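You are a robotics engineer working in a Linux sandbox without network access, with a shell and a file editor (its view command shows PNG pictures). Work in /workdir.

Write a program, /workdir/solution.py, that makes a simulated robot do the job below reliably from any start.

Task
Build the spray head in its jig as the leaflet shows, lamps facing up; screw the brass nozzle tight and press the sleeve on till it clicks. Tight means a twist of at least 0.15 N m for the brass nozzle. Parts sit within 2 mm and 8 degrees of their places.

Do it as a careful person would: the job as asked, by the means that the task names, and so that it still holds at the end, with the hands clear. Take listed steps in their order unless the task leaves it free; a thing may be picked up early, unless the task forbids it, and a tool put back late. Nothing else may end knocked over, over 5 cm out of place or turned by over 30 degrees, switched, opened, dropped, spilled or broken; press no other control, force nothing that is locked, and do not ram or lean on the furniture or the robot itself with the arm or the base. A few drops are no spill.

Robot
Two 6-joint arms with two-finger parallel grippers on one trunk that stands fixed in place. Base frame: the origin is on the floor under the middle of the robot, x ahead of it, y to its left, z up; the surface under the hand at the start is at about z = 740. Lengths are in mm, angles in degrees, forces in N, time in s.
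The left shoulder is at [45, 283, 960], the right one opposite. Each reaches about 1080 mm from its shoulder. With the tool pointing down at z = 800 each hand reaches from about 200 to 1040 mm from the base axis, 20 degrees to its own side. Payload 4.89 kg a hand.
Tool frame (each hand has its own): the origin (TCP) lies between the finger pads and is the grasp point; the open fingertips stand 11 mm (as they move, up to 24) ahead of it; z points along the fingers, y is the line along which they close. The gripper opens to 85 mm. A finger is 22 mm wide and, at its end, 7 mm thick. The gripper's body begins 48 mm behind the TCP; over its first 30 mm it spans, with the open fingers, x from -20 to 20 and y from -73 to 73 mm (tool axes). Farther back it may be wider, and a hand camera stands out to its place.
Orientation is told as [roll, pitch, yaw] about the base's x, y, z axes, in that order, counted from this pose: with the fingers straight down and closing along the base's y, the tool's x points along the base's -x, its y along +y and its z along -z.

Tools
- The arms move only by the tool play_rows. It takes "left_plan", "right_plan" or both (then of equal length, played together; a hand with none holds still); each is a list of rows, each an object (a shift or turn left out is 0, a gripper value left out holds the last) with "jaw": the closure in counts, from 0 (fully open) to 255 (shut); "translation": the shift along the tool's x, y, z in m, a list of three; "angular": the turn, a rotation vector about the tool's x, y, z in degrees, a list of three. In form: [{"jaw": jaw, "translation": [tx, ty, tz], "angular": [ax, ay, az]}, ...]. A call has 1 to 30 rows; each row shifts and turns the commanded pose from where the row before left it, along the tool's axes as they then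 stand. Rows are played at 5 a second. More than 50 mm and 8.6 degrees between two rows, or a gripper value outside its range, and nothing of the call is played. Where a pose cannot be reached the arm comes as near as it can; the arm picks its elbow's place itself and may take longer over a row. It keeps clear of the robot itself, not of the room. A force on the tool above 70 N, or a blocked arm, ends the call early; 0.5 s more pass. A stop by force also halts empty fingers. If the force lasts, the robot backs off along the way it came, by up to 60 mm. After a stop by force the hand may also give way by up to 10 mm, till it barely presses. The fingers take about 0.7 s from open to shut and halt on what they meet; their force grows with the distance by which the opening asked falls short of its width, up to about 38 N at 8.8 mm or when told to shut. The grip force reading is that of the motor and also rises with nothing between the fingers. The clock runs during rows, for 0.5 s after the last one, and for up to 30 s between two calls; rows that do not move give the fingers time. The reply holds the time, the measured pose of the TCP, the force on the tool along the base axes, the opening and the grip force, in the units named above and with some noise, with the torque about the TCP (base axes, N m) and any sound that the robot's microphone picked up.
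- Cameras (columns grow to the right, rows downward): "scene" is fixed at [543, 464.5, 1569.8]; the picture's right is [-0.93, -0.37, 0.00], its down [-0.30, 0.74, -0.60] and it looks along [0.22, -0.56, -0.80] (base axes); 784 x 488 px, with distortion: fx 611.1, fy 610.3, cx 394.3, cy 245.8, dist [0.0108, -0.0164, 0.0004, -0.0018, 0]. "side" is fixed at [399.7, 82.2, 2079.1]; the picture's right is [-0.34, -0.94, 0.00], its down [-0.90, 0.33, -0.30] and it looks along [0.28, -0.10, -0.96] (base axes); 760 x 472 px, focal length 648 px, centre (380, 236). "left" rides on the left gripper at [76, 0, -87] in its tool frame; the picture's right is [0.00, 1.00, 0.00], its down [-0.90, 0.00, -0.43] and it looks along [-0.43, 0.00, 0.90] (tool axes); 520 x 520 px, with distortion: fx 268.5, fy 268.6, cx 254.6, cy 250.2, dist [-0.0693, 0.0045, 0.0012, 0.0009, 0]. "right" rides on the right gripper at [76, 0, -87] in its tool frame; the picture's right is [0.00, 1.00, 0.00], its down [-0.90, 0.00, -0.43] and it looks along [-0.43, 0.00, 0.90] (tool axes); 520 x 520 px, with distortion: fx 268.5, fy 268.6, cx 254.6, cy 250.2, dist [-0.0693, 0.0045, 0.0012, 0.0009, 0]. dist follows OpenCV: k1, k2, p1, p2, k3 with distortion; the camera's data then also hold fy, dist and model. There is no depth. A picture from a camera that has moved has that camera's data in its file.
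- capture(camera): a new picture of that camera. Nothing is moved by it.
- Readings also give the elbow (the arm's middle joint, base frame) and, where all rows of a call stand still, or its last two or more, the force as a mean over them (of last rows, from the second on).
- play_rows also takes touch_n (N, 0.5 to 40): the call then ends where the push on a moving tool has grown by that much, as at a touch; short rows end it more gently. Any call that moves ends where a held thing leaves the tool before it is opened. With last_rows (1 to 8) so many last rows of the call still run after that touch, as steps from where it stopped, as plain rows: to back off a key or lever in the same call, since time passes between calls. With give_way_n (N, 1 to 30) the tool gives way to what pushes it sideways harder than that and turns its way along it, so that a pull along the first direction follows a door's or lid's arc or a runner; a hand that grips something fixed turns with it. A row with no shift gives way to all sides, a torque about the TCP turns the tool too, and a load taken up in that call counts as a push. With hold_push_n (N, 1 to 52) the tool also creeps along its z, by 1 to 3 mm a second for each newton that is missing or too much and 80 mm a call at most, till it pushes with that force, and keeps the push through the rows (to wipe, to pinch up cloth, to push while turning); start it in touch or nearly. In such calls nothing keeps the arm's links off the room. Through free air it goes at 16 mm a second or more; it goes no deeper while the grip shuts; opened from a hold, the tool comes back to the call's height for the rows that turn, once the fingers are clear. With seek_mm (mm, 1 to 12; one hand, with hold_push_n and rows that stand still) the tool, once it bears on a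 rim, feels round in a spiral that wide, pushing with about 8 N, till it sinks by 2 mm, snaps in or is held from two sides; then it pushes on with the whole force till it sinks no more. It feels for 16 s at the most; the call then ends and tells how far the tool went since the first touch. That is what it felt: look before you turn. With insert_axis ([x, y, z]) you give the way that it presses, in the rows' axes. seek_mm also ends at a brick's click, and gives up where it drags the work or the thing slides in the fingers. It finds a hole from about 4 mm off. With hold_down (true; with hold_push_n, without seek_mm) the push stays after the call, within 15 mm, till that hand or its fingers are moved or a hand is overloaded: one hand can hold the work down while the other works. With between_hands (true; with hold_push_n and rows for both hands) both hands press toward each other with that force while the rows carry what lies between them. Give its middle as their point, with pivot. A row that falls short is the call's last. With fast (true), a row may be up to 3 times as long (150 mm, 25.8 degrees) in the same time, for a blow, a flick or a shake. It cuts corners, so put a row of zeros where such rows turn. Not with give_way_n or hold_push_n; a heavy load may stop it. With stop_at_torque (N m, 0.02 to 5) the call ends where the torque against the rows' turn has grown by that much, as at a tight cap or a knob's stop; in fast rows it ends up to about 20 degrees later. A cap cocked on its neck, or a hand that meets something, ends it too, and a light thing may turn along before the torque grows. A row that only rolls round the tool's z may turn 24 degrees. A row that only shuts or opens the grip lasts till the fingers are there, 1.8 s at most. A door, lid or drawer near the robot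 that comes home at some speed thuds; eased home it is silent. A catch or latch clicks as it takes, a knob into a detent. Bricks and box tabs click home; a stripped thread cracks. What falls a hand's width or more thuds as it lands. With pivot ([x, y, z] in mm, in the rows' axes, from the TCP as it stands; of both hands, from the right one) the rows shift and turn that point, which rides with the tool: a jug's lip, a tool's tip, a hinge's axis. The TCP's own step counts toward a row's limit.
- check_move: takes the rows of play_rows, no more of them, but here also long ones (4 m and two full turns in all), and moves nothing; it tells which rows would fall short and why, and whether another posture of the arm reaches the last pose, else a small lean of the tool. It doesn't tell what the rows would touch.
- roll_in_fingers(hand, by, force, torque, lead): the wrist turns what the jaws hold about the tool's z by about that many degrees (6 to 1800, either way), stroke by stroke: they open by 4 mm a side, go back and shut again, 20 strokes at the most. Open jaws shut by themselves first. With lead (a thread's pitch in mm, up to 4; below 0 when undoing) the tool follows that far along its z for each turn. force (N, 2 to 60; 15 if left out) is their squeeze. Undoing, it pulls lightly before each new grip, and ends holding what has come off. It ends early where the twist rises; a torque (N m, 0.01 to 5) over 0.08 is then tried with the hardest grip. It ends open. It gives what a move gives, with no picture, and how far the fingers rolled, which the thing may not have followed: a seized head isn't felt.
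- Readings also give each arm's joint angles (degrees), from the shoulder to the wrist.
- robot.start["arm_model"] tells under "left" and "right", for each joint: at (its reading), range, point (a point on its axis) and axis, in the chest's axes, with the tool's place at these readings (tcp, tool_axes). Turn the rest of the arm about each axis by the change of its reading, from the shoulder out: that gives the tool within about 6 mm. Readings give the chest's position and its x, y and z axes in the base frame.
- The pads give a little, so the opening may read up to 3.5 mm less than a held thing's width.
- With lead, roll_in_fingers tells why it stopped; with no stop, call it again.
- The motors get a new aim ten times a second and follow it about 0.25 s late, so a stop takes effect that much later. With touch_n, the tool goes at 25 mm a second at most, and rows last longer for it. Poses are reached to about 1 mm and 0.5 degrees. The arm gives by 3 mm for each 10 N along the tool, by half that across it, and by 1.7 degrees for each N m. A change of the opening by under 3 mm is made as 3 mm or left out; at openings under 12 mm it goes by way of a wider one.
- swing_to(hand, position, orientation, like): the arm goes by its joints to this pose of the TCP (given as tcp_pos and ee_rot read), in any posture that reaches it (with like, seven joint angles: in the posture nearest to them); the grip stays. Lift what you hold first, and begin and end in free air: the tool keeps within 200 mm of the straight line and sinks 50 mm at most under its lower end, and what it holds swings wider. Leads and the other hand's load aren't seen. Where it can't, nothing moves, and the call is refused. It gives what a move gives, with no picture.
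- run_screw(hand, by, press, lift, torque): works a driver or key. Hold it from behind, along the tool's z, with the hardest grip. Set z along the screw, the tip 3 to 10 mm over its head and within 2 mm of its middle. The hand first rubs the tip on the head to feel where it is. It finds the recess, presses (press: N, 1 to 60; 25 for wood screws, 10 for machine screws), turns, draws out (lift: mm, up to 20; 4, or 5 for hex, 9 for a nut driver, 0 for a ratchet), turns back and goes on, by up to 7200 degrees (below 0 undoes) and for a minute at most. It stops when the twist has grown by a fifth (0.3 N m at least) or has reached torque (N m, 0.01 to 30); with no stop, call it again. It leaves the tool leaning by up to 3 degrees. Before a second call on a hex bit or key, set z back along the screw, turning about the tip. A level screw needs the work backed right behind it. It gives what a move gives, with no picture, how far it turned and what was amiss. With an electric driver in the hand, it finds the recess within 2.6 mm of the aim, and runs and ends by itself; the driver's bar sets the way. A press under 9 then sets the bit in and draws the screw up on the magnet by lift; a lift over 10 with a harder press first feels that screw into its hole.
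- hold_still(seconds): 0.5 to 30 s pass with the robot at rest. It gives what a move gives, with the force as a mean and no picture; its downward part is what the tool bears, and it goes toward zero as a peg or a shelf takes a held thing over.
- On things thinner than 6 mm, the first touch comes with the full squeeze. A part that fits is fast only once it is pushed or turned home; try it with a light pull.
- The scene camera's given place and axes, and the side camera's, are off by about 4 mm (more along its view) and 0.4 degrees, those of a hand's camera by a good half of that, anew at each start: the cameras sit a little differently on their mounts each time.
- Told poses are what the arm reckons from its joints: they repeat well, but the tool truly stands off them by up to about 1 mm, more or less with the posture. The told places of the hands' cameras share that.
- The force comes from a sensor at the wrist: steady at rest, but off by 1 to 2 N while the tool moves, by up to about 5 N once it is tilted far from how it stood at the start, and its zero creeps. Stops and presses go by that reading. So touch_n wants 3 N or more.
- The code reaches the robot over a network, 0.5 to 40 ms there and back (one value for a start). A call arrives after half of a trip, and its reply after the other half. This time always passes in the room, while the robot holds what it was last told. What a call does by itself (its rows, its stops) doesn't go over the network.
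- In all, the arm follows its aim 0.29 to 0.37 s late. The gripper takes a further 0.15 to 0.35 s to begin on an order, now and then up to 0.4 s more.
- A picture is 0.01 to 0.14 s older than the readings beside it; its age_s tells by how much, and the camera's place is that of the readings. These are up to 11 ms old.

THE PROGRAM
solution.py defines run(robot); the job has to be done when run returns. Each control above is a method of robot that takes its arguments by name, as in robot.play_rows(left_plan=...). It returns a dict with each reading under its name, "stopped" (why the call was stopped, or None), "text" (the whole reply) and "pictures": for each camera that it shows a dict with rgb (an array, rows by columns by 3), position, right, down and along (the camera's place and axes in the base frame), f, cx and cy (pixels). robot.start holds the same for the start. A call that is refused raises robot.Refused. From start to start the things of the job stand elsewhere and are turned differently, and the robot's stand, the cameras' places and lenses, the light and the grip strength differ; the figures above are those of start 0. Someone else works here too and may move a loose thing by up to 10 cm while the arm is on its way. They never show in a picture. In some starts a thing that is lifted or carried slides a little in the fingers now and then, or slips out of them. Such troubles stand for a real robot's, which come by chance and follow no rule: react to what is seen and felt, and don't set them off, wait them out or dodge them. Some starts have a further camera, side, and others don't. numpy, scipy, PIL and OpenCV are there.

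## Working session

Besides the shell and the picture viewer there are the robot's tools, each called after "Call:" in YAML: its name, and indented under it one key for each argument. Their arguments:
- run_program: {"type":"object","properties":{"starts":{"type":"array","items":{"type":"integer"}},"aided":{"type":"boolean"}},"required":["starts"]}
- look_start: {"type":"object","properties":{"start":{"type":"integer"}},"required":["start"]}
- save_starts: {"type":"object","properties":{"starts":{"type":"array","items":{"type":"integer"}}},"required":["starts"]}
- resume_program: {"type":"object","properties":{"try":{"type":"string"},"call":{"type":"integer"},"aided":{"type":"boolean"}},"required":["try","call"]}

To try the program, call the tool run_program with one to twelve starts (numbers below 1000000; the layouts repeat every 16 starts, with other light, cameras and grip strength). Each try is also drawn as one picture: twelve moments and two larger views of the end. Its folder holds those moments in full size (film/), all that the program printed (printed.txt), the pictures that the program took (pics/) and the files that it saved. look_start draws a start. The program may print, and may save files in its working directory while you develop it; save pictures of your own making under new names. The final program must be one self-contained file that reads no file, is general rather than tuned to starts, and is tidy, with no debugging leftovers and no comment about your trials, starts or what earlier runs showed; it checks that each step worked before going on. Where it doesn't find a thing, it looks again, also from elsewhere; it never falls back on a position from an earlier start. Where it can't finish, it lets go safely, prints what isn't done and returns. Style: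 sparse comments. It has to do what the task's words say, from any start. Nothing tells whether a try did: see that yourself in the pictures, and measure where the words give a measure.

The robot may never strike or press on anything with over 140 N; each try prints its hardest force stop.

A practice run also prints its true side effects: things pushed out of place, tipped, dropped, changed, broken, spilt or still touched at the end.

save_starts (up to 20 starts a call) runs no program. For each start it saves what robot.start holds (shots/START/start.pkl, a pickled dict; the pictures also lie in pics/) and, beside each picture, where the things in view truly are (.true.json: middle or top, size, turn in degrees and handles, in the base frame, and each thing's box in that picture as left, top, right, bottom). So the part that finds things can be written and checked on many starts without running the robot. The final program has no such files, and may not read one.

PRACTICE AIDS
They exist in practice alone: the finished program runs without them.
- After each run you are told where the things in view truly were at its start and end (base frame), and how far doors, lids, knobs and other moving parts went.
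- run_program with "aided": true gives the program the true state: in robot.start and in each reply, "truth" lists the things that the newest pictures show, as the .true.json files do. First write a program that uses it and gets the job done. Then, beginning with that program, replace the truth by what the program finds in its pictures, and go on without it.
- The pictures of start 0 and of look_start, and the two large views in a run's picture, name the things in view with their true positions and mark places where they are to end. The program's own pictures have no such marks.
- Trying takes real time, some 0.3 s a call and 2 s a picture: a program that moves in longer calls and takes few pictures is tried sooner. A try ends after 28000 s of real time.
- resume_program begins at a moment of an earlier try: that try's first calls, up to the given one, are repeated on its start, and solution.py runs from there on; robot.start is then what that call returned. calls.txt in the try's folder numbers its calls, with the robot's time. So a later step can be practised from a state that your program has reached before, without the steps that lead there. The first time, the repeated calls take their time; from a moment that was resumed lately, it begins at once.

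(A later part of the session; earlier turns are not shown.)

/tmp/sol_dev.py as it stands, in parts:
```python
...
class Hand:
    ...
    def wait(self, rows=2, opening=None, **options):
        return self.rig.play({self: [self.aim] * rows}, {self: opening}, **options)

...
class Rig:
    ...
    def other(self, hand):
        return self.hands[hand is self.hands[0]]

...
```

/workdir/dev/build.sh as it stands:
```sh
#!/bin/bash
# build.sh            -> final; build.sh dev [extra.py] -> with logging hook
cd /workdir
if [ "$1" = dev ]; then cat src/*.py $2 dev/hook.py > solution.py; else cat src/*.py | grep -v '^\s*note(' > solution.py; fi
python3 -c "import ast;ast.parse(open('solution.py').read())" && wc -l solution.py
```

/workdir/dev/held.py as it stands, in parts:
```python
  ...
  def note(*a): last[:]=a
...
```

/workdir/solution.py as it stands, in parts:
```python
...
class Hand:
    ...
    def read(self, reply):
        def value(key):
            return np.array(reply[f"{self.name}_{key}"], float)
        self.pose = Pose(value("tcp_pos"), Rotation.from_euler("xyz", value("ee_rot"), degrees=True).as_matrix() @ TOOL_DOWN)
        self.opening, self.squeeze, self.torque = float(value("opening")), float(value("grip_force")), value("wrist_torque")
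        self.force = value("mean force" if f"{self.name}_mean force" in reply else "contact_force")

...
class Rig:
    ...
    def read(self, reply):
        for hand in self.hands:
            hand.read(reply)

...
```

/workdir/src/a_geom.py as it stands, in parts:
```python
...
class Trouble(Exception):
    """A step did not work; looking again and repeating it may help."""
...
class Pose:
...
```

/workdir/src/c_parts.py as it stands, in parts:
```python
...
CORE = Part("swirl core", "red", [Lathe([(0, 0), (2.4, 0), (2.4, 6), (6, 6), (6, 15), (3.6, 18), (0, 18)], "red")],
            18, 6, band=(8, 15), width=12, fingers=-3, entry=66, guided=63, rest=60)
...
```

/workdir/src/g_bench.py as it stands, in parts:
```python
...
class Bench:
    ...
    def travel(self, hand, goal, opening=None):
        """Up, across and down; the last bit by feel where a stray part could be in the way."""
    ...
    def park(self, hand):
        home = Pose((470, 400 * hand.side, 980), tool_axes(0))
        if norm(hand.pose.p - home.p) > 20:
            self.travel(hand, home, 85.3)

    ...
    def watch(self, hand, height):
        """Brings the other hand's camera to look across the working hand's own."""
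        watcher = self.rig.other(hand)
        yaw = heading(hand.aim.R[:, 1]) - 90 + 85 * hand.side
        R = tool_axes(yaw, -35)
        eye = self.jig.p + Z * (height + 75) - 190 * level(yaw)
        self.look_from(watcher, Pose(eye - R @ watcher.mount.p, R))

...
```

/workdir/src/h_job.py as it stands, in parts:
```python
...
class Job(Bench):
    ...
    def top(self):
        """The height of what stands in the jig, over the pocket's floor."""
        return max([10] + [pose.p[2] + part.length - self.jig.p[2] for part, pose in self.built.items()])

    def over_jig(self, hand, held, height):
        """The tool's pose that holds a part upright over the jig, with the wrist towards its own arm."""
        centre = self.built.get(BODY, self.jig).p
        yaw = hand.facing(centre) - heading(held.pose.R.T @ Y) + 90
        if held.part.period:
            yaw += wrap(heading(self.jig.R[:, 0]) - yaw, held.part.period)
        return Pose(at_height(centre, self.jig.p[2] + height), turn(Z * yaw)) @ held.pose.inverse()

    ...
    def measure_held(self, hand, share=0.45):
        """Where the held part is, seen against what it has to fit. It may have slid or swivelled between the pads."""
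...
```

```bash
cd /workdir; cat dev/inject.py | head -30; cat > dev/inject3.py <<'E'


_insert = Job.insert
_count = Counter()
def _dropping(self, hand):
    part = hand.held.part
    _count[part] += 1
    if part is not CORE or _count[part] > 3:
        return _insert(self, hand)
    if _count[part] > 1:
        self.park(self.rig.other(hand))
        self.travel(hand, self.over_jig(hand, hand.held, self.top() + 17))
        self.watch(hand, part.entry)
        self.measure_held(hand, 0.3)
        self.park(self.rig.other(hand))
    self.travel(hand, Pose((600, 60 * hand.side, 850), hand.aim.R))
    held, hand.held = hand.held, None
    hand.wait(2, opening=part.width + 14)
    hand.wait(3, opening=0)
    hand.held = held
    note("INJECTED DROP", part.name)
    raise Trouble("a part slipped out of the fingers")
Job.insert = _dropping
E
dev/build.sh dev dev/inject3.py
```

```text
_insert = Job.insert
_dropped = set()
def _dropping(self, hand):
    part = hand.held.part
    if part in _dropped or part.name not in _DROP:
        return _insert(self, hand)
    _dropped.add(part)
    rng = np.random.default_rng(int(abs(self.jig.p[0] * 1000 + self.jig.p[1] * 777)) + len(_dropped))
    self.park(self.rig.other(hand))
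    up, over = self.route(hand, self.over_jig(hand, hand.held, self.top() + 17), hand.opening)
    path = hand.path([up, over], 8)
    at = path[int(rng.uniform(0.15, _FAR) * len(path))]
    tilt = Pose(at.p + Z * 25, turn(at.R[:, 1] * rng.uniform(-1, 1) * _TILT) @ at.R)
    if hand.reaches(tilt) and self.room(hand, tilt, self.obstacles(), 60) > 10 and self.altitude(hand, tilt, 60) > 20 and tilt.axis[2] < -0.4:
        at = tilt
    hand.move(up, at)
    held, hand.held = hand.held, None
    hand.wait(2, opening=part.width + 25)
    hand.wait(3, opening=0)
    hand.held = held
    note("INJECTED DROP", part.name, at.p)
    raise Trouble("a part slipped out of the fingers")
Job.insert = _dropping
_DROP = [p.name for p in PARTS]; _TILT = 40; _FAR = 0.85
1697 solution.py
```

Call:
run_program:
  starts: [41,16,46]
  aided: true

```text
start 41: the program ran to its end; ended at 620 s after 258 calls; force stops 0; side effects: none; picture: runs/021_start41/film.png
truly, at the start (base frame, mm): head body middle [650.0, 67.0, 768.0], turned -20.0 degrees; lamp ring middle [815.0, 116.0, 760.0], turned -76.0 degrees; lens ring middle [866.0, 209.0, 756.0], turned -76.0 degrees; strainer middle [711.0, 144.0, 752.0], turned 111.0 degrees; swirl core middle [581.0, -133.0, 749.0], turned -88.0 degrees; brass nozzle middle [893.0, -115.0, 751.0], turned 12.0 degrees; head sleeve middle [879.0, -22.0, 759.0], turned -44.0 degrees; kitting board middle [840.0, 162.0, 752.0], turned -76.0 degrees; kitting board middle [783.0, -180.0, 747.0], turned -90.0 degrees
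truly, at the end (base frame, mm): head body middle [783.0, -5.0, 780.0], turned 0.0 degrees; lamp ring middle [783.0, -5.0, 786.0], turned -91.0 degrees; lens ring middle [783.0, -5.0, 792.0], turned -96.0 degrees; strainer middle [783.0, -4.0, 805.0], turned 87.0 degrees; swirl core middle [783.0, -5.0, 821.0], turned -71.0 degrees; brass nozzle middle [783.0, -5.0, 818.0], turned 170.0 degrees; head sleeve middle [783.0, -5.0, 800.0], turned -154.0 degrees; kitting board middle [783.0, -180.0, 747.0], turned -90.0 degrees
Setback: a part slipped out of the fingers.
Setback: a part slipped out of the fingers.
Setback: a part slipped out of the fingers.
Setback: a part slipped out of the fingers.
The spray head is built.

start 16: the program ran to its end; ended at 703 s after 290 calls; force stops 0; side effects: none; picture: runs/021_start16/film.png
truly, at the start (base frame, mm): head body middle [729.0, -52.0, 768.0], turned 79.0 degrees; lamp ring middle [761.0, 179.0, 760.0], turned -99.0 degrees; lens ring middle [844.0, 245.0, 756.0], turned -99.0 degrees; strainer middle [778.0, 76.0, 752.0], turned 70.0 degrees; swirl core middle [810.0, -115.0, 746.0], turned 82.0 degrees; brass nozzle middle [698.0, 75.0, 751.0], turned 128.0 degrees; head sleeve middle [630.0, -372.0, 759.0], turned -121.0 degrees; kitting board middle [708.0, -173.0, 747.0], turned -87.0 degrees; kitting board middle [802.0, 211.0, 752.0], turned -99.0 degrees
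truly, at the end (base frame, mm): head body middle [833.0, -5.0, 780.0], turned 91.0 degrees; lamp ring middle [833.0, -5.0, 786.0], turned -90.0 degrees; lens ring middle [833.0, -5.0, 792.0], turned -119.0 degrees; strainer middle [833.0, -5.0, 805.0], turned 32.0 degrees; swirl core middle [833.0, -5.0, 821.0], turned -58.0 degrees; brass nozzle middle [833.0, -5.0, 818.0], turned -22.0 degrees; head sleeve middle [833.0, -5.0, 800.0], turned -104.0 degrees; kitting board middle [708.0, -173.0, 747.0], turned -87.0 degrees; kitting board middle [802.0, 211.0, 752.0], turned -99.0 degrees
Setback: a part slipped out of the fingers.
Setback: a part slipped out of the fingers.
Setback: a part slipped out of the fingers.
Setback: the brass nozzle is no longer where it was.
Setback: a part slipped out of the fingers.
The spray head is built.

start 46: the program ran to its end; ended at 673 s after 280 calls; force stops 0; side effects: none; picture: runs/021_start46/film.png
truly, at the start (base frame, mm): head body middle [811.0, 161.0, 768.0], turned 21.0 degrees; lamp ring middle [648.0, 66.0, 760.0], turned -89.0 degrees; lens ring middle [719.0, 145.0, 756.0], turned -89.0 degrees; strainer middle [684.0, 5.0, 752.0], turned -164.0 degrees; swirl core middle [697.0, -379.0, 749.0], turned 11.0 degrees; brass nozzle middle [887.0, -119.0, 751.0], turned -98.0 degrees; head sleeve middle [597.0, -147.0, 759.0], turned -161.0 degrees; kitting board middle [684.0, 104.0, 752.0], turned -89.0 degrees; kitting board middle [783.0, -230.0, 747.0], turned -90.0 degrees
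truly, at the end (base frame, mm): head body middle [783.0, -55.0, 780.0], turned 1.0 degrees; lamp ring middle [783.0, -55.0, 786.0], turned -90.0 degrees; lens ring middle [783.0, -55.0, 792.0], turned -105.0 degrees; strainer middle [783.0, -55.0, 805.0], turned -167.0 degrees; swirl core middle [784.0, -55.0, 821.0], turned -95.0 degrees; brass nozzle middle [783.0, -55.0, 818.0], turned 147.0 degrees; head sleeve middle [783.0, -55.0, 800.0], turned -160.0 degrees; kitting board middle [783.0, -230.0, 747.0], turned -90.0 degrees; kitting board middle [684.0, 104.0, 752.0], turned -89.0 degrees
Setback: the swirl core is no longer where it was.
Setback: a part slipped out of the fingers.
Setback: a part slipped out of the fingers.
Setback: a part slipped out of the fingers.
Setback: a part slipped out of the fingers.
The spray head is built.
```

```bash
cd /workdir; for d in runs/021_*; do echo $d; awk '/inspect swirl/{p=1} p' $d/trace.txt | grep "inspect swirl\|# gripped\|#   held\|INJ\|TROUB\|CAUGHT\|set down\|inspect brass" | sed 's/ off .*//; s/ at \[[^]]*\]//; s/ err.*//; s/   # *//; s/inspect swirl core/\nI/; s/inspect brass/\nB/; s/TROUBLE.*/T/; s/INJECTED DROP.*/DROP/' | tr '\n' ' ' | sed 's/ I /\nI /g; s/ B /\nB /g' | cut -c1-170; echo; done; grep -B14 -A3 "TROUBLE a part" runs/021_start16/trace.txt | tail -22 | cut -c1-180
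```

```text
runs/021_start16

I right 0.48 0.98 ax [-0.99  0.12  0.06] gripped 11.5 31.4 0.18 DROP T 
I right 0.0 0.0 ax [-0.63  0.01  0.77] 
I right 0.48 0.96 ax [-0.99  0.12  0.06] gripped 11.5 31.5 0.3 held 0.34 0.91 53 DROP T 
I right 0.46 0.97 ax [-0.88 -0.46  0.1 ] gripped 11.9 31.7 0.11 held 0.33 0.89 54 DROP T 
I left 0.44 0.97 ax [-0.15  0.99 -0.  ] gripped 11.9 31.9 0.5 held 0.37 0.83 64 held 0.41 0.93 57 
B nozzle left 0.39 0.94 ax [ 0.53  0.85 -0.01] T 
B nozzle left 0.01 0.0 ax [-0.38 -0.71  0.59] 
B nozzle left 0.34 0.9 ax [-0.37  0.93  0.01] gripped 22.0 32.0 -0.12 T 
B nozzle left 0.41 0.92 ax [-0.32  0.95  0.  ] gripped 22.4 32.0 0.37 held 0.51 0.94 101 held 0.42 0.86 131 gripped 37.1 31.7 -0.27 held 0.33 0.77 115 held 0.46 0.86 160 

runs/021_start41

I right 0.52 0.99 ax [-0.06 -0.01  1.  ] gripped 12.0 43.1 0.27 T 
I right 0.42 0.93 ax [ 0.26 -0.97 -0.01] gripped 12.0 42.7 -0.05 DROP T 
I right 0.44 0.96 ax [ 0.5  -0.86  0.01] gripped 12.0 42.5 0.49 held 0.34 0.77 56 DROP T 
I right 0.53 1.0 ax [-0.04 -0.01  1.  ] gripped 11.5 42.7 0.05 held 0.48 1.0 34 DROP T 
I right 0.44 0.96 ax [-1.   -0.06 -0.01] gripped 12.0 42.8 0.0 held 0.38 0.91 64 held 0.35 0.83 69 
B nozzle right 0.42 0.91 ax [ 0.54 -0.84  0.  ] gripped 22.8 42.6 -0.21 held 0.43 0.88 114 held 0.36 0.85 137 gripped 37.2 42.8 -0.32 held 0.39 0.82 119 held 0.38 0.78 16

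runs/021_start46

I right 0.53 1.0 ax [-0.05  0.01  1.  ] T 
I right 0.0 0.0 ax [ 0.42 -0.73 -0.53] 
I right 0.46 0.94 ax [ 0.07  0.   -1.  ] gripped 12.1 41.3 0.71 set down swirl core -45.03 -33.0 [486. -92. 740.] T 
I right 0.4 0.88 ax [-0.53  0.84  0.09] gripped 12.1 41.3 -0.02 DROP T 
I right 0.46 0.97 ax [-0.77  0.64  0.04] gripped 12.1 41.3 0.48 held 0.36 0.84 49 DROP T 
I right 0.44 0.93 ax [-0.49  0.87  0.02] gripped 12.1 41.0 -0.28 held 0.23 0.53 68 DROP T 
I right 0.44 0.94 ax [ 0.31 -0.95  0.03] gripped 12.1 40.9 -0.03 held 0.29 0.84 50 held 0.2 0.69 42 
B nozzle right 0.33 0.93 ax [-0.98 -0.21 -0.02] gripped 22.8 41.0 0.16 held 0.49 0.9 97 held 0.43 0.87 117 gripped 37.6 40.0 -0.16 held 0.39 0.79 112 held 0.44 0.86 159 

165 t362.7 play_rows  l n4 [599.5, 59.7, 890.8] [0.0, -45.0, -20.3] F[0.2, 0.2, -0.9] T[-0.02, -0.03, -0.02] o0.0 g25.5
166 t364.4 play_rows  l n5 [575.5, 5.3, 855.1] [0.1, -20.0, -21.6] F[-0.2, 0.2, -0.2] T[-0.01, -0.02, 0.03] o85.0 g0.1
167 capture left view061
--
203 t440.6 play_rows  l n6 [696.0, 261.5, 853.8] [-0.1, -19.8, -10.9] F[0.2, 0.1, -0.6] T[-0.01, 0.0, 0.0] o84.7 g0.0
204 capture left view076
   #   bore [np.float32(68.13909), 45]
   # inspect brass nozzle left 0.34 0.9 at [704. 156. 752.] ax [-0.37  0.93  0.01] err [-0.1 -0.2  0.2] -11.06
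   # grip 6.86
205 t451.6 play_rows  l n22 [689.7, 191.5, 811.1] [0.0, 44.7, 111.6] F[0.1, 0.9, 0.1] T[-0.12, 0.01, 0.03] o38.1 g0.0
206 t453.0 play_rows {'touch_n': 8} l n4 [689.7, 191.2, 799.4] [-0.1, 44.7, 112.1] F[-0.9, 0.9, 0.1] T[-0.09, -0.1, 0.14] o38.1 g0.0
207 capture left view077
   # pregrasp left 6.86 35 0.39 0.94 [-0.7  1.8  0. ] at [703. 158. 752.] ax [-0.37  0.93  0.01] err [-0.8  1.6  0.2]
208 t455.7 play_rows {'touch_n': 6} l n9 [698.4, 170.3, 774.7] [-0.1, 44.7, 112.1] F[-0.4, 1.4, 0.4] T[-0.12, -0.03, 0.07] o38.1 g0.1
209 t457.3 play_rows  l n2 [698.3, 170.4, 774.4] [0.0, 44.7, 111.8] F[0.0, 1.5, 0.1] T[-0.16, -0.01, 0.04] o22.0 g32.0
   # gripped 22.0 32.0 -0.12
210 t458.8 play_rows  l n4 [698.1, 170.3, 804.3] [0.0, 44.7, 111.8] F[-0.7, 0.8, -2.1] T[-0.23, -0.13, 0.08] o22.0 g31.6
211 t460.5 play_rows  l n23 [711.3, 150.0, 852.8] [-18.9, 39.6, 89.0] F[-0.2, 1.3, 0.3] T[-0.14, -0.02, 0.03] o0.0 g25.9 STOP stopped in row 4 (left hand): the held thing left the 
   # TROUBLE a part slipped out of the fingers
212 t461.9 play_rows  l n4 [711.5, 150.1, 892.4] [-18.8, 39.6, 89.1] F[-0.3, 0.9, -0.3] T[-0.14, -0.05, 0.02] o0.0 g25.3
213 t463.4 play_rows  l n4 [711.0, 149.7, 1000.1] [-18.7, 39.6, 89.1] F[0.1, 0.9, -0.4] T[-0.13, -0.02, 0.01] o0.0 g25.2
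214 t467.7 play_rows  l n18 [829.4, 214.9, 1000.1] [0.0, -0.2, 0.1] F[0.1, -0.7, -0.7] T[0.1, 0.0, -0.01] o85.0 g0.1 | r n18 [829.8, -215.6, 999.1] [-0.1, -0.1, 0.1] F[0.2, 0.2, -0
```

```bash
cd /workdir; dev/build.sh; python3 - <<'E'
import ast,collections,re
src=open('solution.py').read(); t=ast.parse(src)
loads=collections.Counter(); stores=collections.Counter()
for n in ast.walk(t):
    if isinstance(n,ast.Name): (loads if isinstance(n.ctx,ast.Load) else stores)[n.id]+=1
    elif isinstance(n,ast.Attribute): (loads if isinstance(n.ctx,ast.Load) else stores)['.'+n.attr]+=1
    elif isinstance(n,(ast.FunctionDef,ast.ClassDef)): stores['def '+n.name]+=1
    elif isinstance(n,ast.alias): stores[n.asname or n.name]+=1
for k in stores:
    name=k.split()[-1]
    if not loads[name] and not (k.startswith('def') and (loads['.'+name] or name.startswith('__'))): print('unused',k)
for f in ast.walk(t):
    if isinstance(f,ast.FunctionDef):
        used={n.id for n in ast.walk(f) if isinstance(n,ast.Name) and isinstance(n.ctx,ast.Load)}
        for a in [a.arg for a in f.args.args]+[n.id for n in ast.walk(f) if isinstance(n,ast.Name) and isinstance(n.ctx,ast.Store)]:
            if a not in used and a not in('self','_'): print(f.name,'local unused',a)
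print(max(map(len,src.splitlines())), sum(len(l)>125 for l in src.splitlines()))
E
grep -n "\.tool\b" solution.py | grep -v "grip\.tool" ; grep -n "#" solution.py | grep -v "# -----"; awk 'length>128 {print NR": "$0}' solution.py
```

```text
1586 solution.py
unused def run
unused def on_level
unused _
unused .squeeze
unused .torque
edges local unused eye
edges local unused eye
hides local unused eye
hides local unused margin
edges local unused eye
134 12
712:        view.tool = tool
546:FLOORS = (0, 8, 12, 22)  # over the table: itself, a kitting board, the jig's plate and its frame
895:SLIM = [0, 1, 4, 6]  # which of the hand's shapes are the fingers' ends
1394:            # Deep between slanting fingers, the small core cannot be placed well enough.
1403:            # The thin ring would swivel in the fingers before a catch is felt, so its start is checked by eye.
1444:        # A lamp ring that hangs just short is taken down by the lens ring, whose own height is checked.
1519:        # The arm has given under the push, so the first of the way up only takes the load off.
249:     "white": lambda u, v, g: ramp(u - v, 0.40, 0.26) * ramp(np.abs(u + v), 0.20, 0.10) * ramp(u - v, -0.16, -0.08) * ramp(g, 55, 85),
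556:     axes = [Z, -Z] + [turn(Z * yaw) @ turn(Y * -rise) @ X for rise in rises for yaw in range(0, 360, 30 if abs(rise) > 20 else 15)]
762:             side += [((outer * u, outer, high), X, Y, Z), ((outer * u, outer, 0), X, Y, -Z), ((pocket * u, pocket, high), X, -Y, Z)]
861:         tries = [best_shift([JIG], Pose(at_height(spot, TABLE + 12), turn(Z * yaw)), some, shifts) for yaw in range(-40, 50, 10)]
894: CAMERA_AND_WRIST = [Box((54, -25, -116), (100, 25, -68)), Box((30, -10, -135), (70, 10, -95)), Box((-48, -48, -300), (48, 48, -150))]
990:                         ways.append(Grip(cost + extra + 25 * board + 24 / contact + (16 - play) * 0.4, hand, tool, part.width + play))
1116:         starts = likely_poses(part, views, spot, reach, others, floors, close or by_jig and bool(self.not_there[part]), possible)
1144:             if fit and fit.score > 0.12 and fit.share > 0.75 * part.share and not self.barred[cells_of(fit.pose.out(part.middle))]:
1163:             fit = refine(part.round, bore_turn(fit.pose, views, self.fixtures()), views, others=self.fixtures(), pivot=part.middle)
```

```bash
cd /workdir; cat dev/build.sh; wc -l src/*.py solution.py; cat src/a_geom.py src/b_vision.py
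```

```text
#!/bin/bash
# build.sh            -> final; build.sh dev [extra.py] -> with logging hook
cd /workdir
if [ "$1" = dev ]; then cat src/*.py $2 dev/hook.py > solution.py; else cat src/*.py | grep -v '^\s*note(' > solution.py; fi
python3 -c "import ast;ast.parse(open('solution.py').read())" && wc -l solution.py
   226 src/a_geom.py
   265 src/b_vision.py
   123 src/c_parts.py
   138 src/d_hand.py
   139 src/e_survey.py
   105 src/f_grip.py
   228 src/g_bench.py
   378 src/h_job.py
  1586 solution.py
  3188 total
"""Builds the spray head in its jig. Millimetres and degrees, base frame unless told otherwise."""
from collections import Counter, namedtuple
from functools import lru_cache, partial
from itertools import product

import cv2
import numpy as np
from scipy.spatial.transform import Rotation

TABLE = 740.0
X, Y, Z = np.eye(3)
TOOL_DOWN = np.diag([-1.0, 1.0, -1.0])


class Trouble(Exception):
    """A step did not work; looking again and repeating it may help."""


class Missing(Trouble):
    """A part was not found, though it was looked for all over the table."""


class Disturbed(Trouble):
    """What was built may no longer be in its place."""


# ---------------------------------------------------------------- geometry

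def norm(v):
    return np.linalg.norm(v, axis=-1)


def unit(v):
    v = np.asarray(v, float)
    return v / np.maximum(norm(v), 1e-9)[..., None]


def turn(rotvec):
    return Rotation.from_rotvec(rotvec, degrees=True).as_matrix()


def turn_of(R):
    return Rotation.from_matrix(R).as_rotvec(degrees=True)


def angle(a, b):
    return float(np.degrees(np.arccos(np.clip(unit(a) @ unit(b), -1, 1))))


def swing(a, b):
    """The shortest rotation that takes direction a to direction b."""
    axis = np.cross(a, b)
    if norm(axis) < 1e-6:
        axis = np.cross(a, X if abs(a[0]) < 0.9 else Y)
    return turn(unit(axis) * angle(a, b))


def wrap(a, period=360.0):
    return (a + period / 2) % period - period / 2


def heading(v):
    return float(np.degrees(np.arctan2(v[1], v[0])))


def level(yaw):
    return turn(Z * yaw)[:, 0]


def at_height(p, z):
    return np.array([p[0], p[1], z], float)


def tool_axes(yaw, pitch=0.0):
    """Fingers down; a negative pitch swings them towards the heading and lowers the camera."""
    return turn(Z * yaw) @ turn(Y * pitch) @ TOOL_DOWN


class Pose:
    def __init__(self, p, R=np.eye(3)):
        self.p, self.R = np.array(p, float), np.array(R, float)

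    def __matmul__(self, other):
        return Pose(self.p + self.R @ other.p, self.R @ other.R)

    def inverse(self):
        return Pose(-self.R.T @ self.p, self.R.T)

    def out(self, points):
        return np.asarray(points) @ self.R.T + self.p

    def into(self, points):
        return (np.asarray(points) - self.p) @ self.R

    def moved(self, shift):
        return Pose(self.p + shift, self.R)

    def spun(self, degrees):
        return Pose(self.p, self.R @ turn(Z * degrees))

    @property
    def axis(self):
        return self.R[:, 2]


# ---------------------------------------------------------------- shapes

Edges = namedtuple("Edges", "point tangent face_a face_b colour")


class Box:
    def __init__(self, low, high, colour="dark", yaw=0.0):
        low, high = np.minimum(low, high), np.maximum(low, high)
        self.frame = Pose((0, 0, 0), turn(Z * yaw)) @ Pose((low + high) / 2)
        self.half, self.colour = (high - low) / 2, colour
        rows = []
        for i in range(3):
            e, a, b = np.roll(np.eye(3), -i, axis=0)
            count = int(np.clip(self.half[i], 2, 16))
            for s in ((np.arange(count) + 0.5) / count * 1.8 - 0.9):
                for fa, fb in ((a, b), (a, -b), (-a, b), (-a, -b)):
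                    rows.append(((s * e + fa + fb) * self.half, e, fa, fb))
        point, *directions = np.array(rows).transpose(1, 0, 2)
        self.fixed = Edges(self.frame.out(point), *(d @ self.frame.R.T for d in directions),
                           np.full(len(point), colour))

    def edges(self, eye):
        return self.fixed

    def hides(self, points, eye, margin):
        start = self.frame.into(points)
        ray = self.frame.into(eye) - start
        ray[np.abs(ray) < 1e-9] = 1e-9
        a, b = (-self.half - margin - start) / ray, (self.half + margin - start) / ray
        near, far = np.minimum(a, b).max(1), np.maximum(a, b).min(1)
        return (near < far) & (far > 0) & (near < 1)

    def distance(self, points):
        return norm(np.maximum(np.abs(self.frame.into(points)) - self.half, 0))


class Lathe:
    """A turned solid: a closed (radius, height) outline, running up the outside and down the bore."""
    CELL = 0.1

    def __init__(self, outline, colour, z=0.0):
        self.outline = np.array(outline, float) + (0, z)
        self.colour = colour
        along = unit(np.roll(self.outline, -1, axis=0) - self.outline)
        self.normals = np.c_[along[:, 1], -along[:, 0]]
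        self.low, self.high = self.outline[:, 1].min(), self.outline[:, 1].max()
        self.radius = self.outline[:, 0].max()
        rims = []
        for i, (r, h) in enumerate(self.outline):
            if r > 0 and along[i - 1, 0] * along[i, 1] - along[i - 1, 1] * along[i, 0] > 0.05:
                t = np.linspace(0, 2 * np.pi, int(np.clip(4 * r, 16, 48)), endpoint=False)
                radial = np.c_[np.cos(t), np.sin(t), 0 * t]
                rims.append([radial * r + Z * h, np.cross(Z, radial)]
                            + [radial * n[0] + Z * n[1] for n in (self.normals[i - 1], self.normals[i])])
        self.rims = [np.concatenate(column) for column in zip(*rims)]
        cells = np.round((self.outline - (0, self.low - 2)) / self.CELL).astype(np.int32)
        solid = np.zeros((cells[:, 1].max() + 21, cells[:, 0].max() + 21), np.uint8)
        cv2.fillPoly(solid, [cells], 1)
        self.depth = (cv2.distanceTransform(solid, cv2.DIST_L2, 3)
                      - cv2.distanceTransform(1 - solid, cv2.DIST_L2, 3)) * self.CELL

    def edges(self, eye):
        columns = [[c] for c in self.rims]
        away, towards = np.hypot(eye[0], eye[1]), np.arctan2(eye[1], eye[0])
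        for a, b, n in zip(self.outline, np.roll(self.outline, -1, axis=0), self.normals):
            if n[0] < 0.1:
                continue
            cosine = (n @ a - n[1] * eye[2]) / (n[0] * away + 1e-9)
            if abs(cosine) >= 1:
                continue
            count = int(np.clip(norm(b - a) / 1.3, 1, 20))
            rh = a + (b - a) * ((np.arange(count) + 0.5) / count)[:, None]
            for t in towards + np.arccos(cosine) * np.array([-1, 1]):
                radial = np.array([np.cos(t), np.sin(t), 0])
                face = radial * n[0] + Z * n[1]
                sight = unit(eye - radial * a[0] - Z * a[1])
                columns[0].append(rh[:, :1] * radial + rh[:, 1:] * Z)
                for column, v in zip(columns[1:], (Z * n[0] - radial * n[1], face + 0.3 * sight, face - 0.3 * sight)):
                    column.append(np.tile(v, (count, 1)))
        columns = [np.concatenate(c) for c in columns]
        return Edges(*columns, np.full(len(columns[0]), self.colour))

    def hides(self, points, eye, margin):
        ray = unit(eye - points)
        reach = np.hypot(self.radius, (self.high - self.low) / 2) + 1
        nearest = ((Z * (self.low + self.high) / 2 - points) * ray).sum(1)
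        steps = np.maximum(nearest[:, None] + np.arange(-reach, reach, 1.0), 0.4)
        return (self.depth_at(points[:, None] + ray[:, None] * steps[..., None]) > -margin).any(1)

    def depth_at(self, points):
        col = np.minimum(np.hypot(points[..., 0], points[..., 1]) / self.CELL, self.depth.shape[1] - 1)
        row = np.clip((points[..., 2] - self.low + 2) / self.CELL, 0, self.depth.shape[0] - 1)
        return self.depth[(row + 0.5).astype(int), (col + 0.5).astype(int)]

    def distance(self, points):
        radial = np.maximum(np.hypot(points[:, 0], points[:, 1]) - self.radius, 0)
        return np.hypot(radial, np.maximum(np.maximum(self.low - points[:, 2], points[:, 2] - self.high), 0))


def tube(outer, inner, low, high, colour):
    return Lathe([(inner, low), (outer, low), (outer, high), (inner, high)], colour)


def fingertip(opening):
    """How far the fingertips stand ahead of the TCP."""
    return float(np.interp(opening, (0, 9, 15, 25, 35, 45, 65, 75, 85.3),
                           (24.3, 24.5, 24.4, 24.0, 23.1, 21.8, 17.8, 14.8, 11.0)))


def pads(opening):
    tip, half = fingertip(opening), opening / 2
    return [Box((-11, s * half, tip - 37), (11, s * (half + 7), tip)) for s in (-1, 1)]


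def gripper(opening):
    tip, half = fingertip(opening), opening / 2
    shapes = pads(opening) + [Box((-20, -half - 42, -80), (20, half + 42, -48)), Box((-42, -42, -170), (42, 42, -72))]
    for s in (-1, 1):
        shapes += [Box((-8, s * (half + 7), tip - 37), (8, s * (half + 13), tip - 6)),
                   Box((-14, s * (half + 3), -52), (14, s * (half + 30), tip - 33))]
    return shapes


# ---------------------------------------------------------------- pictures

TABLE_COLOUR = np.array([140.0, 107.0, 84.0])


def ramp(x, low, high):
    return np.clip((x - low) / (high - low), 0, 1)


def chroma(image):
    log = np.log(image + 8)
    return log[..., 0] - log[..., 1], log[..., 2] - log[..., 1], image[..., 1]


COLOURS = {
    "red": lambda u, v, g: ramp(u + 0.6 * np.minimum(v, 0.1), 0.28, 0.48),
    "green": lambda u, v, g: ramp(-u, 0.08, 0.26) * ramp(-v, 0.10, 0.24),
    "mint": lambda u, v, g: ramp(-u, 0.05, 0.13) * ramp(-v - 0.6 * u, -0.02, 0.05) * ramp(v, -0.24, -0.16) * ramp(g, 40, 60),
    "gold": lambda u, v, g: ramp(-v - u, 0.14, 0.36) * ramp(u, -0.06, 0.04),
    "blue": lambda u, v, g: ramp(v, 0.14, 0.32),
    "white": lambda u, v, g: ramp(u - v, 0.40, 0.26) * ramp(np.abs(u + v), 0.20, 0.10) * ramp(u - v, -0.16, -0.08) * ramp(g, 55, 85),
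    "steel": lambda u, v, g: ramp(u - v, 0.44, 0.32) * ramp(np.abs(u + v), 0.24, 0.14) * ramp(g, 160, 120),
    "dark": lambda u, v, g: ramp(u - v, 0.44, 0.30) * ramp(g, 150, 110),
    "card": lambda u, v, g: ramp(-v, 0.33, 0.41) * ramp(-v, 0.95, 0.8) * ramp(u, 0.12, 0.2) * ramp(g, 50, 70),
    "table": lambda u, v, g: ramp(u - v, 0.34, 0.42) * ramp(np.abs(u + v), 0.18, 0.12) * ramp(g, 150, 135),
}


def sample(image, at):
    flat = at.reshape(-1, 2).astype(np.float32)
    padded = np.pad(flat, ((0, -len(flat) % 1000), (0, 0))).reshape(-1, 1000, 2)
    values = cv2.remap(image, padded, None, cv2.INTER_LINEAR, borderMode=cv2.BORDER_REPLICATE)
    return values.reshape(-1, *image.shape[2:])[:len(flat)].reshape(*at.shape[:-1], *image.shape[2:])


class View:
    """A picture, colour-balanced on the table top, with its camera and the grippers that stand in its way."""

    def __init__(self, picture, camera, blockers=()):
        self.camera, self.blockers = camera, list(blockers)
        self.focal = np.array([picture["f"], picture.get("fy", picture["f"])], float)
        self.centre = np.array([picture["cx"], picture["cy"]], float)
        self.dist = np.array(picture.get("dist", np.zeros(5)), float)
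        raw = np.asarray(picture["rgb"], np.float32)
        self.size = np.array(raw.shape[1::-1])
        few = cv2.blur(raw, (5, 5))[::4, ::4]
        u, v, g = chroma(few)
        brown = (u > 0.12) & (u < 0.38) & (v < -0.10) & (v > -0.36) & (g > 45)
        gain = TABLE_COLOUR / np.median(few[brown], axis=0) if brown.sum() > 300 else np.ones(3)
        self.clipped = raw.min(2) > 243
        self.image = (raw * gain).astype(np.float32)
        self.image[self.clipped] = self.image[self.clipped].mean(1, keepdims=True)
        self.chroma = chroma(cv2.GaussianBlur(self.image, (0, 0), 0.6))
        self.layers = {}

    def layer(self, colour):
        """The picture with a fourth channel: how much each pixel looks like that colour."""
        if colour not in self.layers:
            like = COLOURS[colour](*self.chroma)
            if colour in ("mint", "gold"):
                like = np.maximum(like, self.overexposed(like))
            self.layers[colour] = np.dstack([self.image, like]).astype(np.float32)
        return self.layers[colour]

    def overexposed(self, like):
        """A patch that is too bright to show its colour is taken to have that of its rim."""
        count, patches = cv2.connectedComponents(self.clipped.astype(np.uint8))
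        grown = cv2.dilate(patches.astype(np.float32), np.ones((5, 5))).astype(int)
        rim = grown * ~self.clipped
        share = np.bincount(rim.ravel(), like.ravel(), count) / (np.bincount(rim.ravel(), minlength=count) + 1)
        return ramp(share, 0.15, 0.35)[grown] * (grown > 0) * cv2.dilate(self.clipped.astype(np.uint8), np.ones((3, 3)))

    def project(self, points):
        q = self.camera.into(points)
        xy = np.clip(q[..., :2] / np.maximum(q[..., 2:], 1e-3), -1.6, 1.6)
        x, y = xy[..., 0], xy[..., 1]
        k1, k2, p1, p2, k3 = self.dist
        r2 = x * x + y * y
        bend = np.stack([2 * p1 * x * y + p2 * (r2 + 2 * x * x), p1 * (r2 + 2 * y * y) + 2 * p2 * x * y], -1)
        return (xy * (1 + r2 * (k1 + r2 * (k2 + r2 * k3)))[..., None] + bend) * self.focal + self.centre

    def on_level(self, pixels, z):
        """Where the rays through these pixels meet the height z."""
        flat = (np.asarray(pixels, float).reshape(-1, 1, 2) - self.centre) / self.focal
        xy = cv2.undistortPoints(flat, np.eye(3), self.dist).reshape(-1, 2)
        ray = np.c_[xy, np.ones(len(xy))] @ self.camera.R.T
        points = self.camera.p + ray * ((z - self.camera.p[2]) / np.minimum(ray[:, 2], -0.02))[:, None]
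        return points.reshape(*np.shape(pixels)[:-1], 3)

    def scale(self, point):
        """Pixels per millimetre at a point."""
        return self.focal[0] / max(self.camera.into(point)[2], 1.0)

    def sees(self, points, others=()):
        pixels = self.project(points)
        seen = ((pixels > 4) & (pixels < self.size - 5)).all(1) & (self.camera.into(points)[:, 2] > 10)
        for shapes, pose in [*self.blockers, *others]:
            local, eye = pose.into(points), pose.into(self.camera.p)
            for shape in shapes:
                seen &= ~shape.hides(local, eye, 0.7)
        return seen


# ---------------------------------------------------------------- fitting shapes to edges

Trace = namedtuple("Trace", "point pixel normal outline colour")
Fit = namedtuple("Fit", "pose score share count")


def best_fit(fits):
    return max(fits, key=lambda f: f.score * np.sqrt(f.share), default=None)


def trace(shapes, pose, view, others=()):
    """The edges that a thing at this pose would show, with normals that point off the thing."""
    eye = pose.into(view.camera.p)
    e = Edges(*(np.concatenate(c) for c in zip(*(s.edges(eye) for s in shapes))))
    sight = unit(eye - e.point)
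    a, b = (sight * e.face_a).sum(1), (sight * e.face_b).sum(1)
    keep = np.flatnonzero(np.maximum(a, b) > 0)
    for shape in shapes:
        keep = keep[~shape.hides(e.point[keep], eye, -0.18)]
    keep = keep[view.sees(pose.out(e.point[keep]), others)]
    e = Edges(*(c[keep] for c in e))
    pixel = view.project(pose.out(e.point))
    tangent = unit(view.project(pose.out(e.point + 0.1 * e.tangent)) - pixel)
    normal = tangent[:, ::-1] * (1, -1)
    outward = view.project(pose.out(e.point + 0.1 * (e.face_a + e.face_b))) - pixel
    normal *= np.where((normal * outward).sum(1) < 0, -1, 1)[:, None]
    return Trace(e.point, pixel, normal, np.minimum(a, b)[keep] <= 0, e.colour)


def read_across(view, t, pixels):
    values = np.zeros((*pixels.shape[:-1], 4), np.float32)
    for colour in set(t.colour):
        pick = t.colour == colour
        values[pick] = sample(view.layer(colour), pixels[pick])
    return values


def evidence(inner, outer, outline):
    """How much the colours on two sides speak for an edge of the thing between them (0 to 1)."""
    step = norm(inner[..., :3] - outer[..., :3])
    step = step / (step + 14 + 0.1 * np.minimum(inner[..., 1], outer[..., 1]))
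    mine, beyond = inner[..., 3], outer[..., 3]
    return step * np.where(outline, (0.1 + 0.9 * mine) * (1 - 0.55 * beyond), 0.1 + 0.4 * np.maximum(mine, beyond))


def nearest_edges(view, t, window):
    """For each traced point: the offset in pixels to the best edge across it, and that edge's weight."""
    reach = int(2 * window) + 5
    offsets = np.arange(-reach, reach + 1) * 0.5
    v = read_across(view, t, t.pixel[:, None] + t.normal[:, None] * offsets[:, None])
    slope = norm(v[:, 2:, :3] - v[:, :-2, :3])
    slope = (slope[:, :-2] + 2 * slope[:, 1:-1] + slope[:, 2:])[:, 1:-1]
    before, here, after = slope[:, :-2], slope[:, 1:-1], slope[:, 2:]
    offsets = offsets[4:-4]
    weight = evidence(v[:, :-8], v[:, 8:], t.outline[:, None]) * ((here >= before) & (here > after))
    weight *= here / (here + 25)
    best = np.argmax(weight * np.exp(-0.5 * (offsets / (0.7 * window)) ** 2), axis=1)
    before, here, after, weight = (c[np.arange(len(best)), best] for c in (before, here, after, weight))
    fine = np.clip(0.5 * (before - after) / np.minimum(before - 2 * here + after, -1e-6), -0.5, 0.5)
    return offsets[best] + 0.5 * fine, weight


def refine(shapes, pose, views, windows=(5, 3, 2, 1.5), slack=(8, 8, 8, 15, 15, 15), others=(), pivot=None):
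    """Fits the pose to the edges in the views. slack: how far (mm, degrees; base axes) it may plausibly be off."""
    start, slack = pose, np.array(slack, float)
    pivot = np.zeros(3) if pivot is None else pivot
    for window in windows:
        matches = []
        for view in views:
            t = trace(shapes, pose, view, others)
            if len(t.point):
                offset, weight = nearest_edges(view, t, window)
                matches.append((view, t, t.pixel + t.normal * offset[:, None], weight))
        if not matches:
            return Fit(start, 0.0, 0.0, 0)
        weight = np.concatenate([m[3] for m in matches])
        for _ in range(3):
            middle, rows, errors = pose.out(pivot), [], []
            for view, t, goal, _ in matches:
                points = pose.out(t.point)
                pixel = view.project(points)
                slope = np.stack([((view.project(points + 0.1 * e) - pixel) * t.normal).sum(1) * 10 for e in (X, Y, Z)], 1)
                rows.append(np.c_[slope, np.radians(np.cross(points - middle, slope))])
                errors.append(((goal - pixel) * t.normal).sum(1))
            J, error = np.concatenate(rows), np.concatenate(errors)
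            w = 6 * weight / (1 + (error / (0.3 * window)) ** 2)
            drift = np.r_[middle - start.out(pivot), turn_of(pose.R @ start.R.T)]
            step = np.linalg.solve(J.T @ (J * w[:, None]) + np.diag(slack ** -2), J.T @ (w * error) - drift / slack ** 2)
            R = turn(step[3:]) @ pose.R
            pose = Pose(middle + step[:3] - R @ pivot, R)
    outline = np.concatenate([m[1].outline for m in matches])
    support = weight * np.exp(-0.5 * (error / 0.7) ** 2)
    return Fit(pose, float(support.sum() / (outline.sum() + 0.4 * (~outline).sum() + 8)),
               float((support[outline] > 0.06).sum() / max(outline.sum(), 1)), int(outline.sum()))


def best_shifts(shapes, pose, views, groups, others=(), gap=2.0):
    """For each group of shifts: the score and pose with the one that lays the thing's outline best on the pictures."""
    shifts = groups.reshape(-1, 3)
    total, count = np.zeros(len(shifts)), 8
    for view in views:
        t = trace(shapes, pose, view, others)
        keep = np.flatnonzero(t.outline)
        t = Trace(*(c[keep[::1 + len(keep) // 70]] for c in t))
        if len(t.point):
            points = pose.out(t.point)
            slope = np.stack([view.project(points + e) - t.pixel for e in (X, Y, Z)], 1)
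            pixels = t.pixel[:, None] + shifts @ slope
            across = gap * t.normal[:, None]
            total += evidence(read_across(view, t, pixels - across), read_across(view, t, pixels + across), True).sum(0)
            count += len(t.point)
    scores = total.reshape(len(groups), -1) / count
    return [(score.max(), pose.moved(group[score.argmax()])) for score, group in zip(scores, groups)]


def best_shift(shapes, pose, views, shifts, others=()):
    return best_shifts(shapes, pose, views, shifts[None], others)[0]


def grid(*spans):
    """All shifts within (reach, step, direction) spans."""
    shifts = np.zeros((1, 3))
    for reach, step, direction in spans:
        line = np.arange(-int(reach / step), int(reach / step) + 1)[:, None] * step * np.asarray(direction)
        shifts = (shifts[:, None] + line).reshape(-1, 3)
    return shifts


OUTLINE_OFFSET = np.array([-1.0, 0.4, -0.2])


class Fingertips:
    """The clean outline of the open fingertips, as the hand's own camera sees it."""

    def __init__(self, half=42.65, tip=10.5, width=9.7, thick=8.4):
        rows = []
        for s in (-1, 1):
            for k in np.linspace(0.1, 0.9, 8):
                rows += [((width * (2 * k - 1), s * half, tip), X, -s * Y, Z),
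                         ((-width, s * half, tip - 25 * k), Z, -s * Y, -X),
                         ((width, s * (half + thick * k), tip), Y, X, Z),
                         ((width, s * (half + thick), tip - 12 * k), Z, X, s * Y)]
        self.fixed = Edges(*np.array(rows, float).transpose(1, 0, 2), np.full(len(rows), "dark"))

    def edges(self, eye):
        return self.fixed

    def hides(self, points, eye, margin):
        return np.zeros(len(points), bool)


def calibrate_mount(picture, told):
    """Where the camera sits on the hand, from a picture of its fully open fingers."""
    view, shapes = View(picture, told), [Fingertips()]
    along = unit(Z * 10 - told.p)
    across = grid((7, 0.7, np.cross(Y, along)), (7, 0.7, Y))
    tries = [best_shift(shapes, Pose(along * k), [view], across) for k in np.arange(-12, 12.1, 1.5)]
    best = best_fit(refine(shapes, pose, [view], (3, 2, 1.5, 1.5), (4, 4, 4, 0.15, 0.15, 0.15))
                    for _, pose in sorted(tries, key=lambda t: -t[0])[:3])
    return (best.pose.inverse() @ told).moved(OUTLINE_OFFSET) if best.share > 0.5 else told
```

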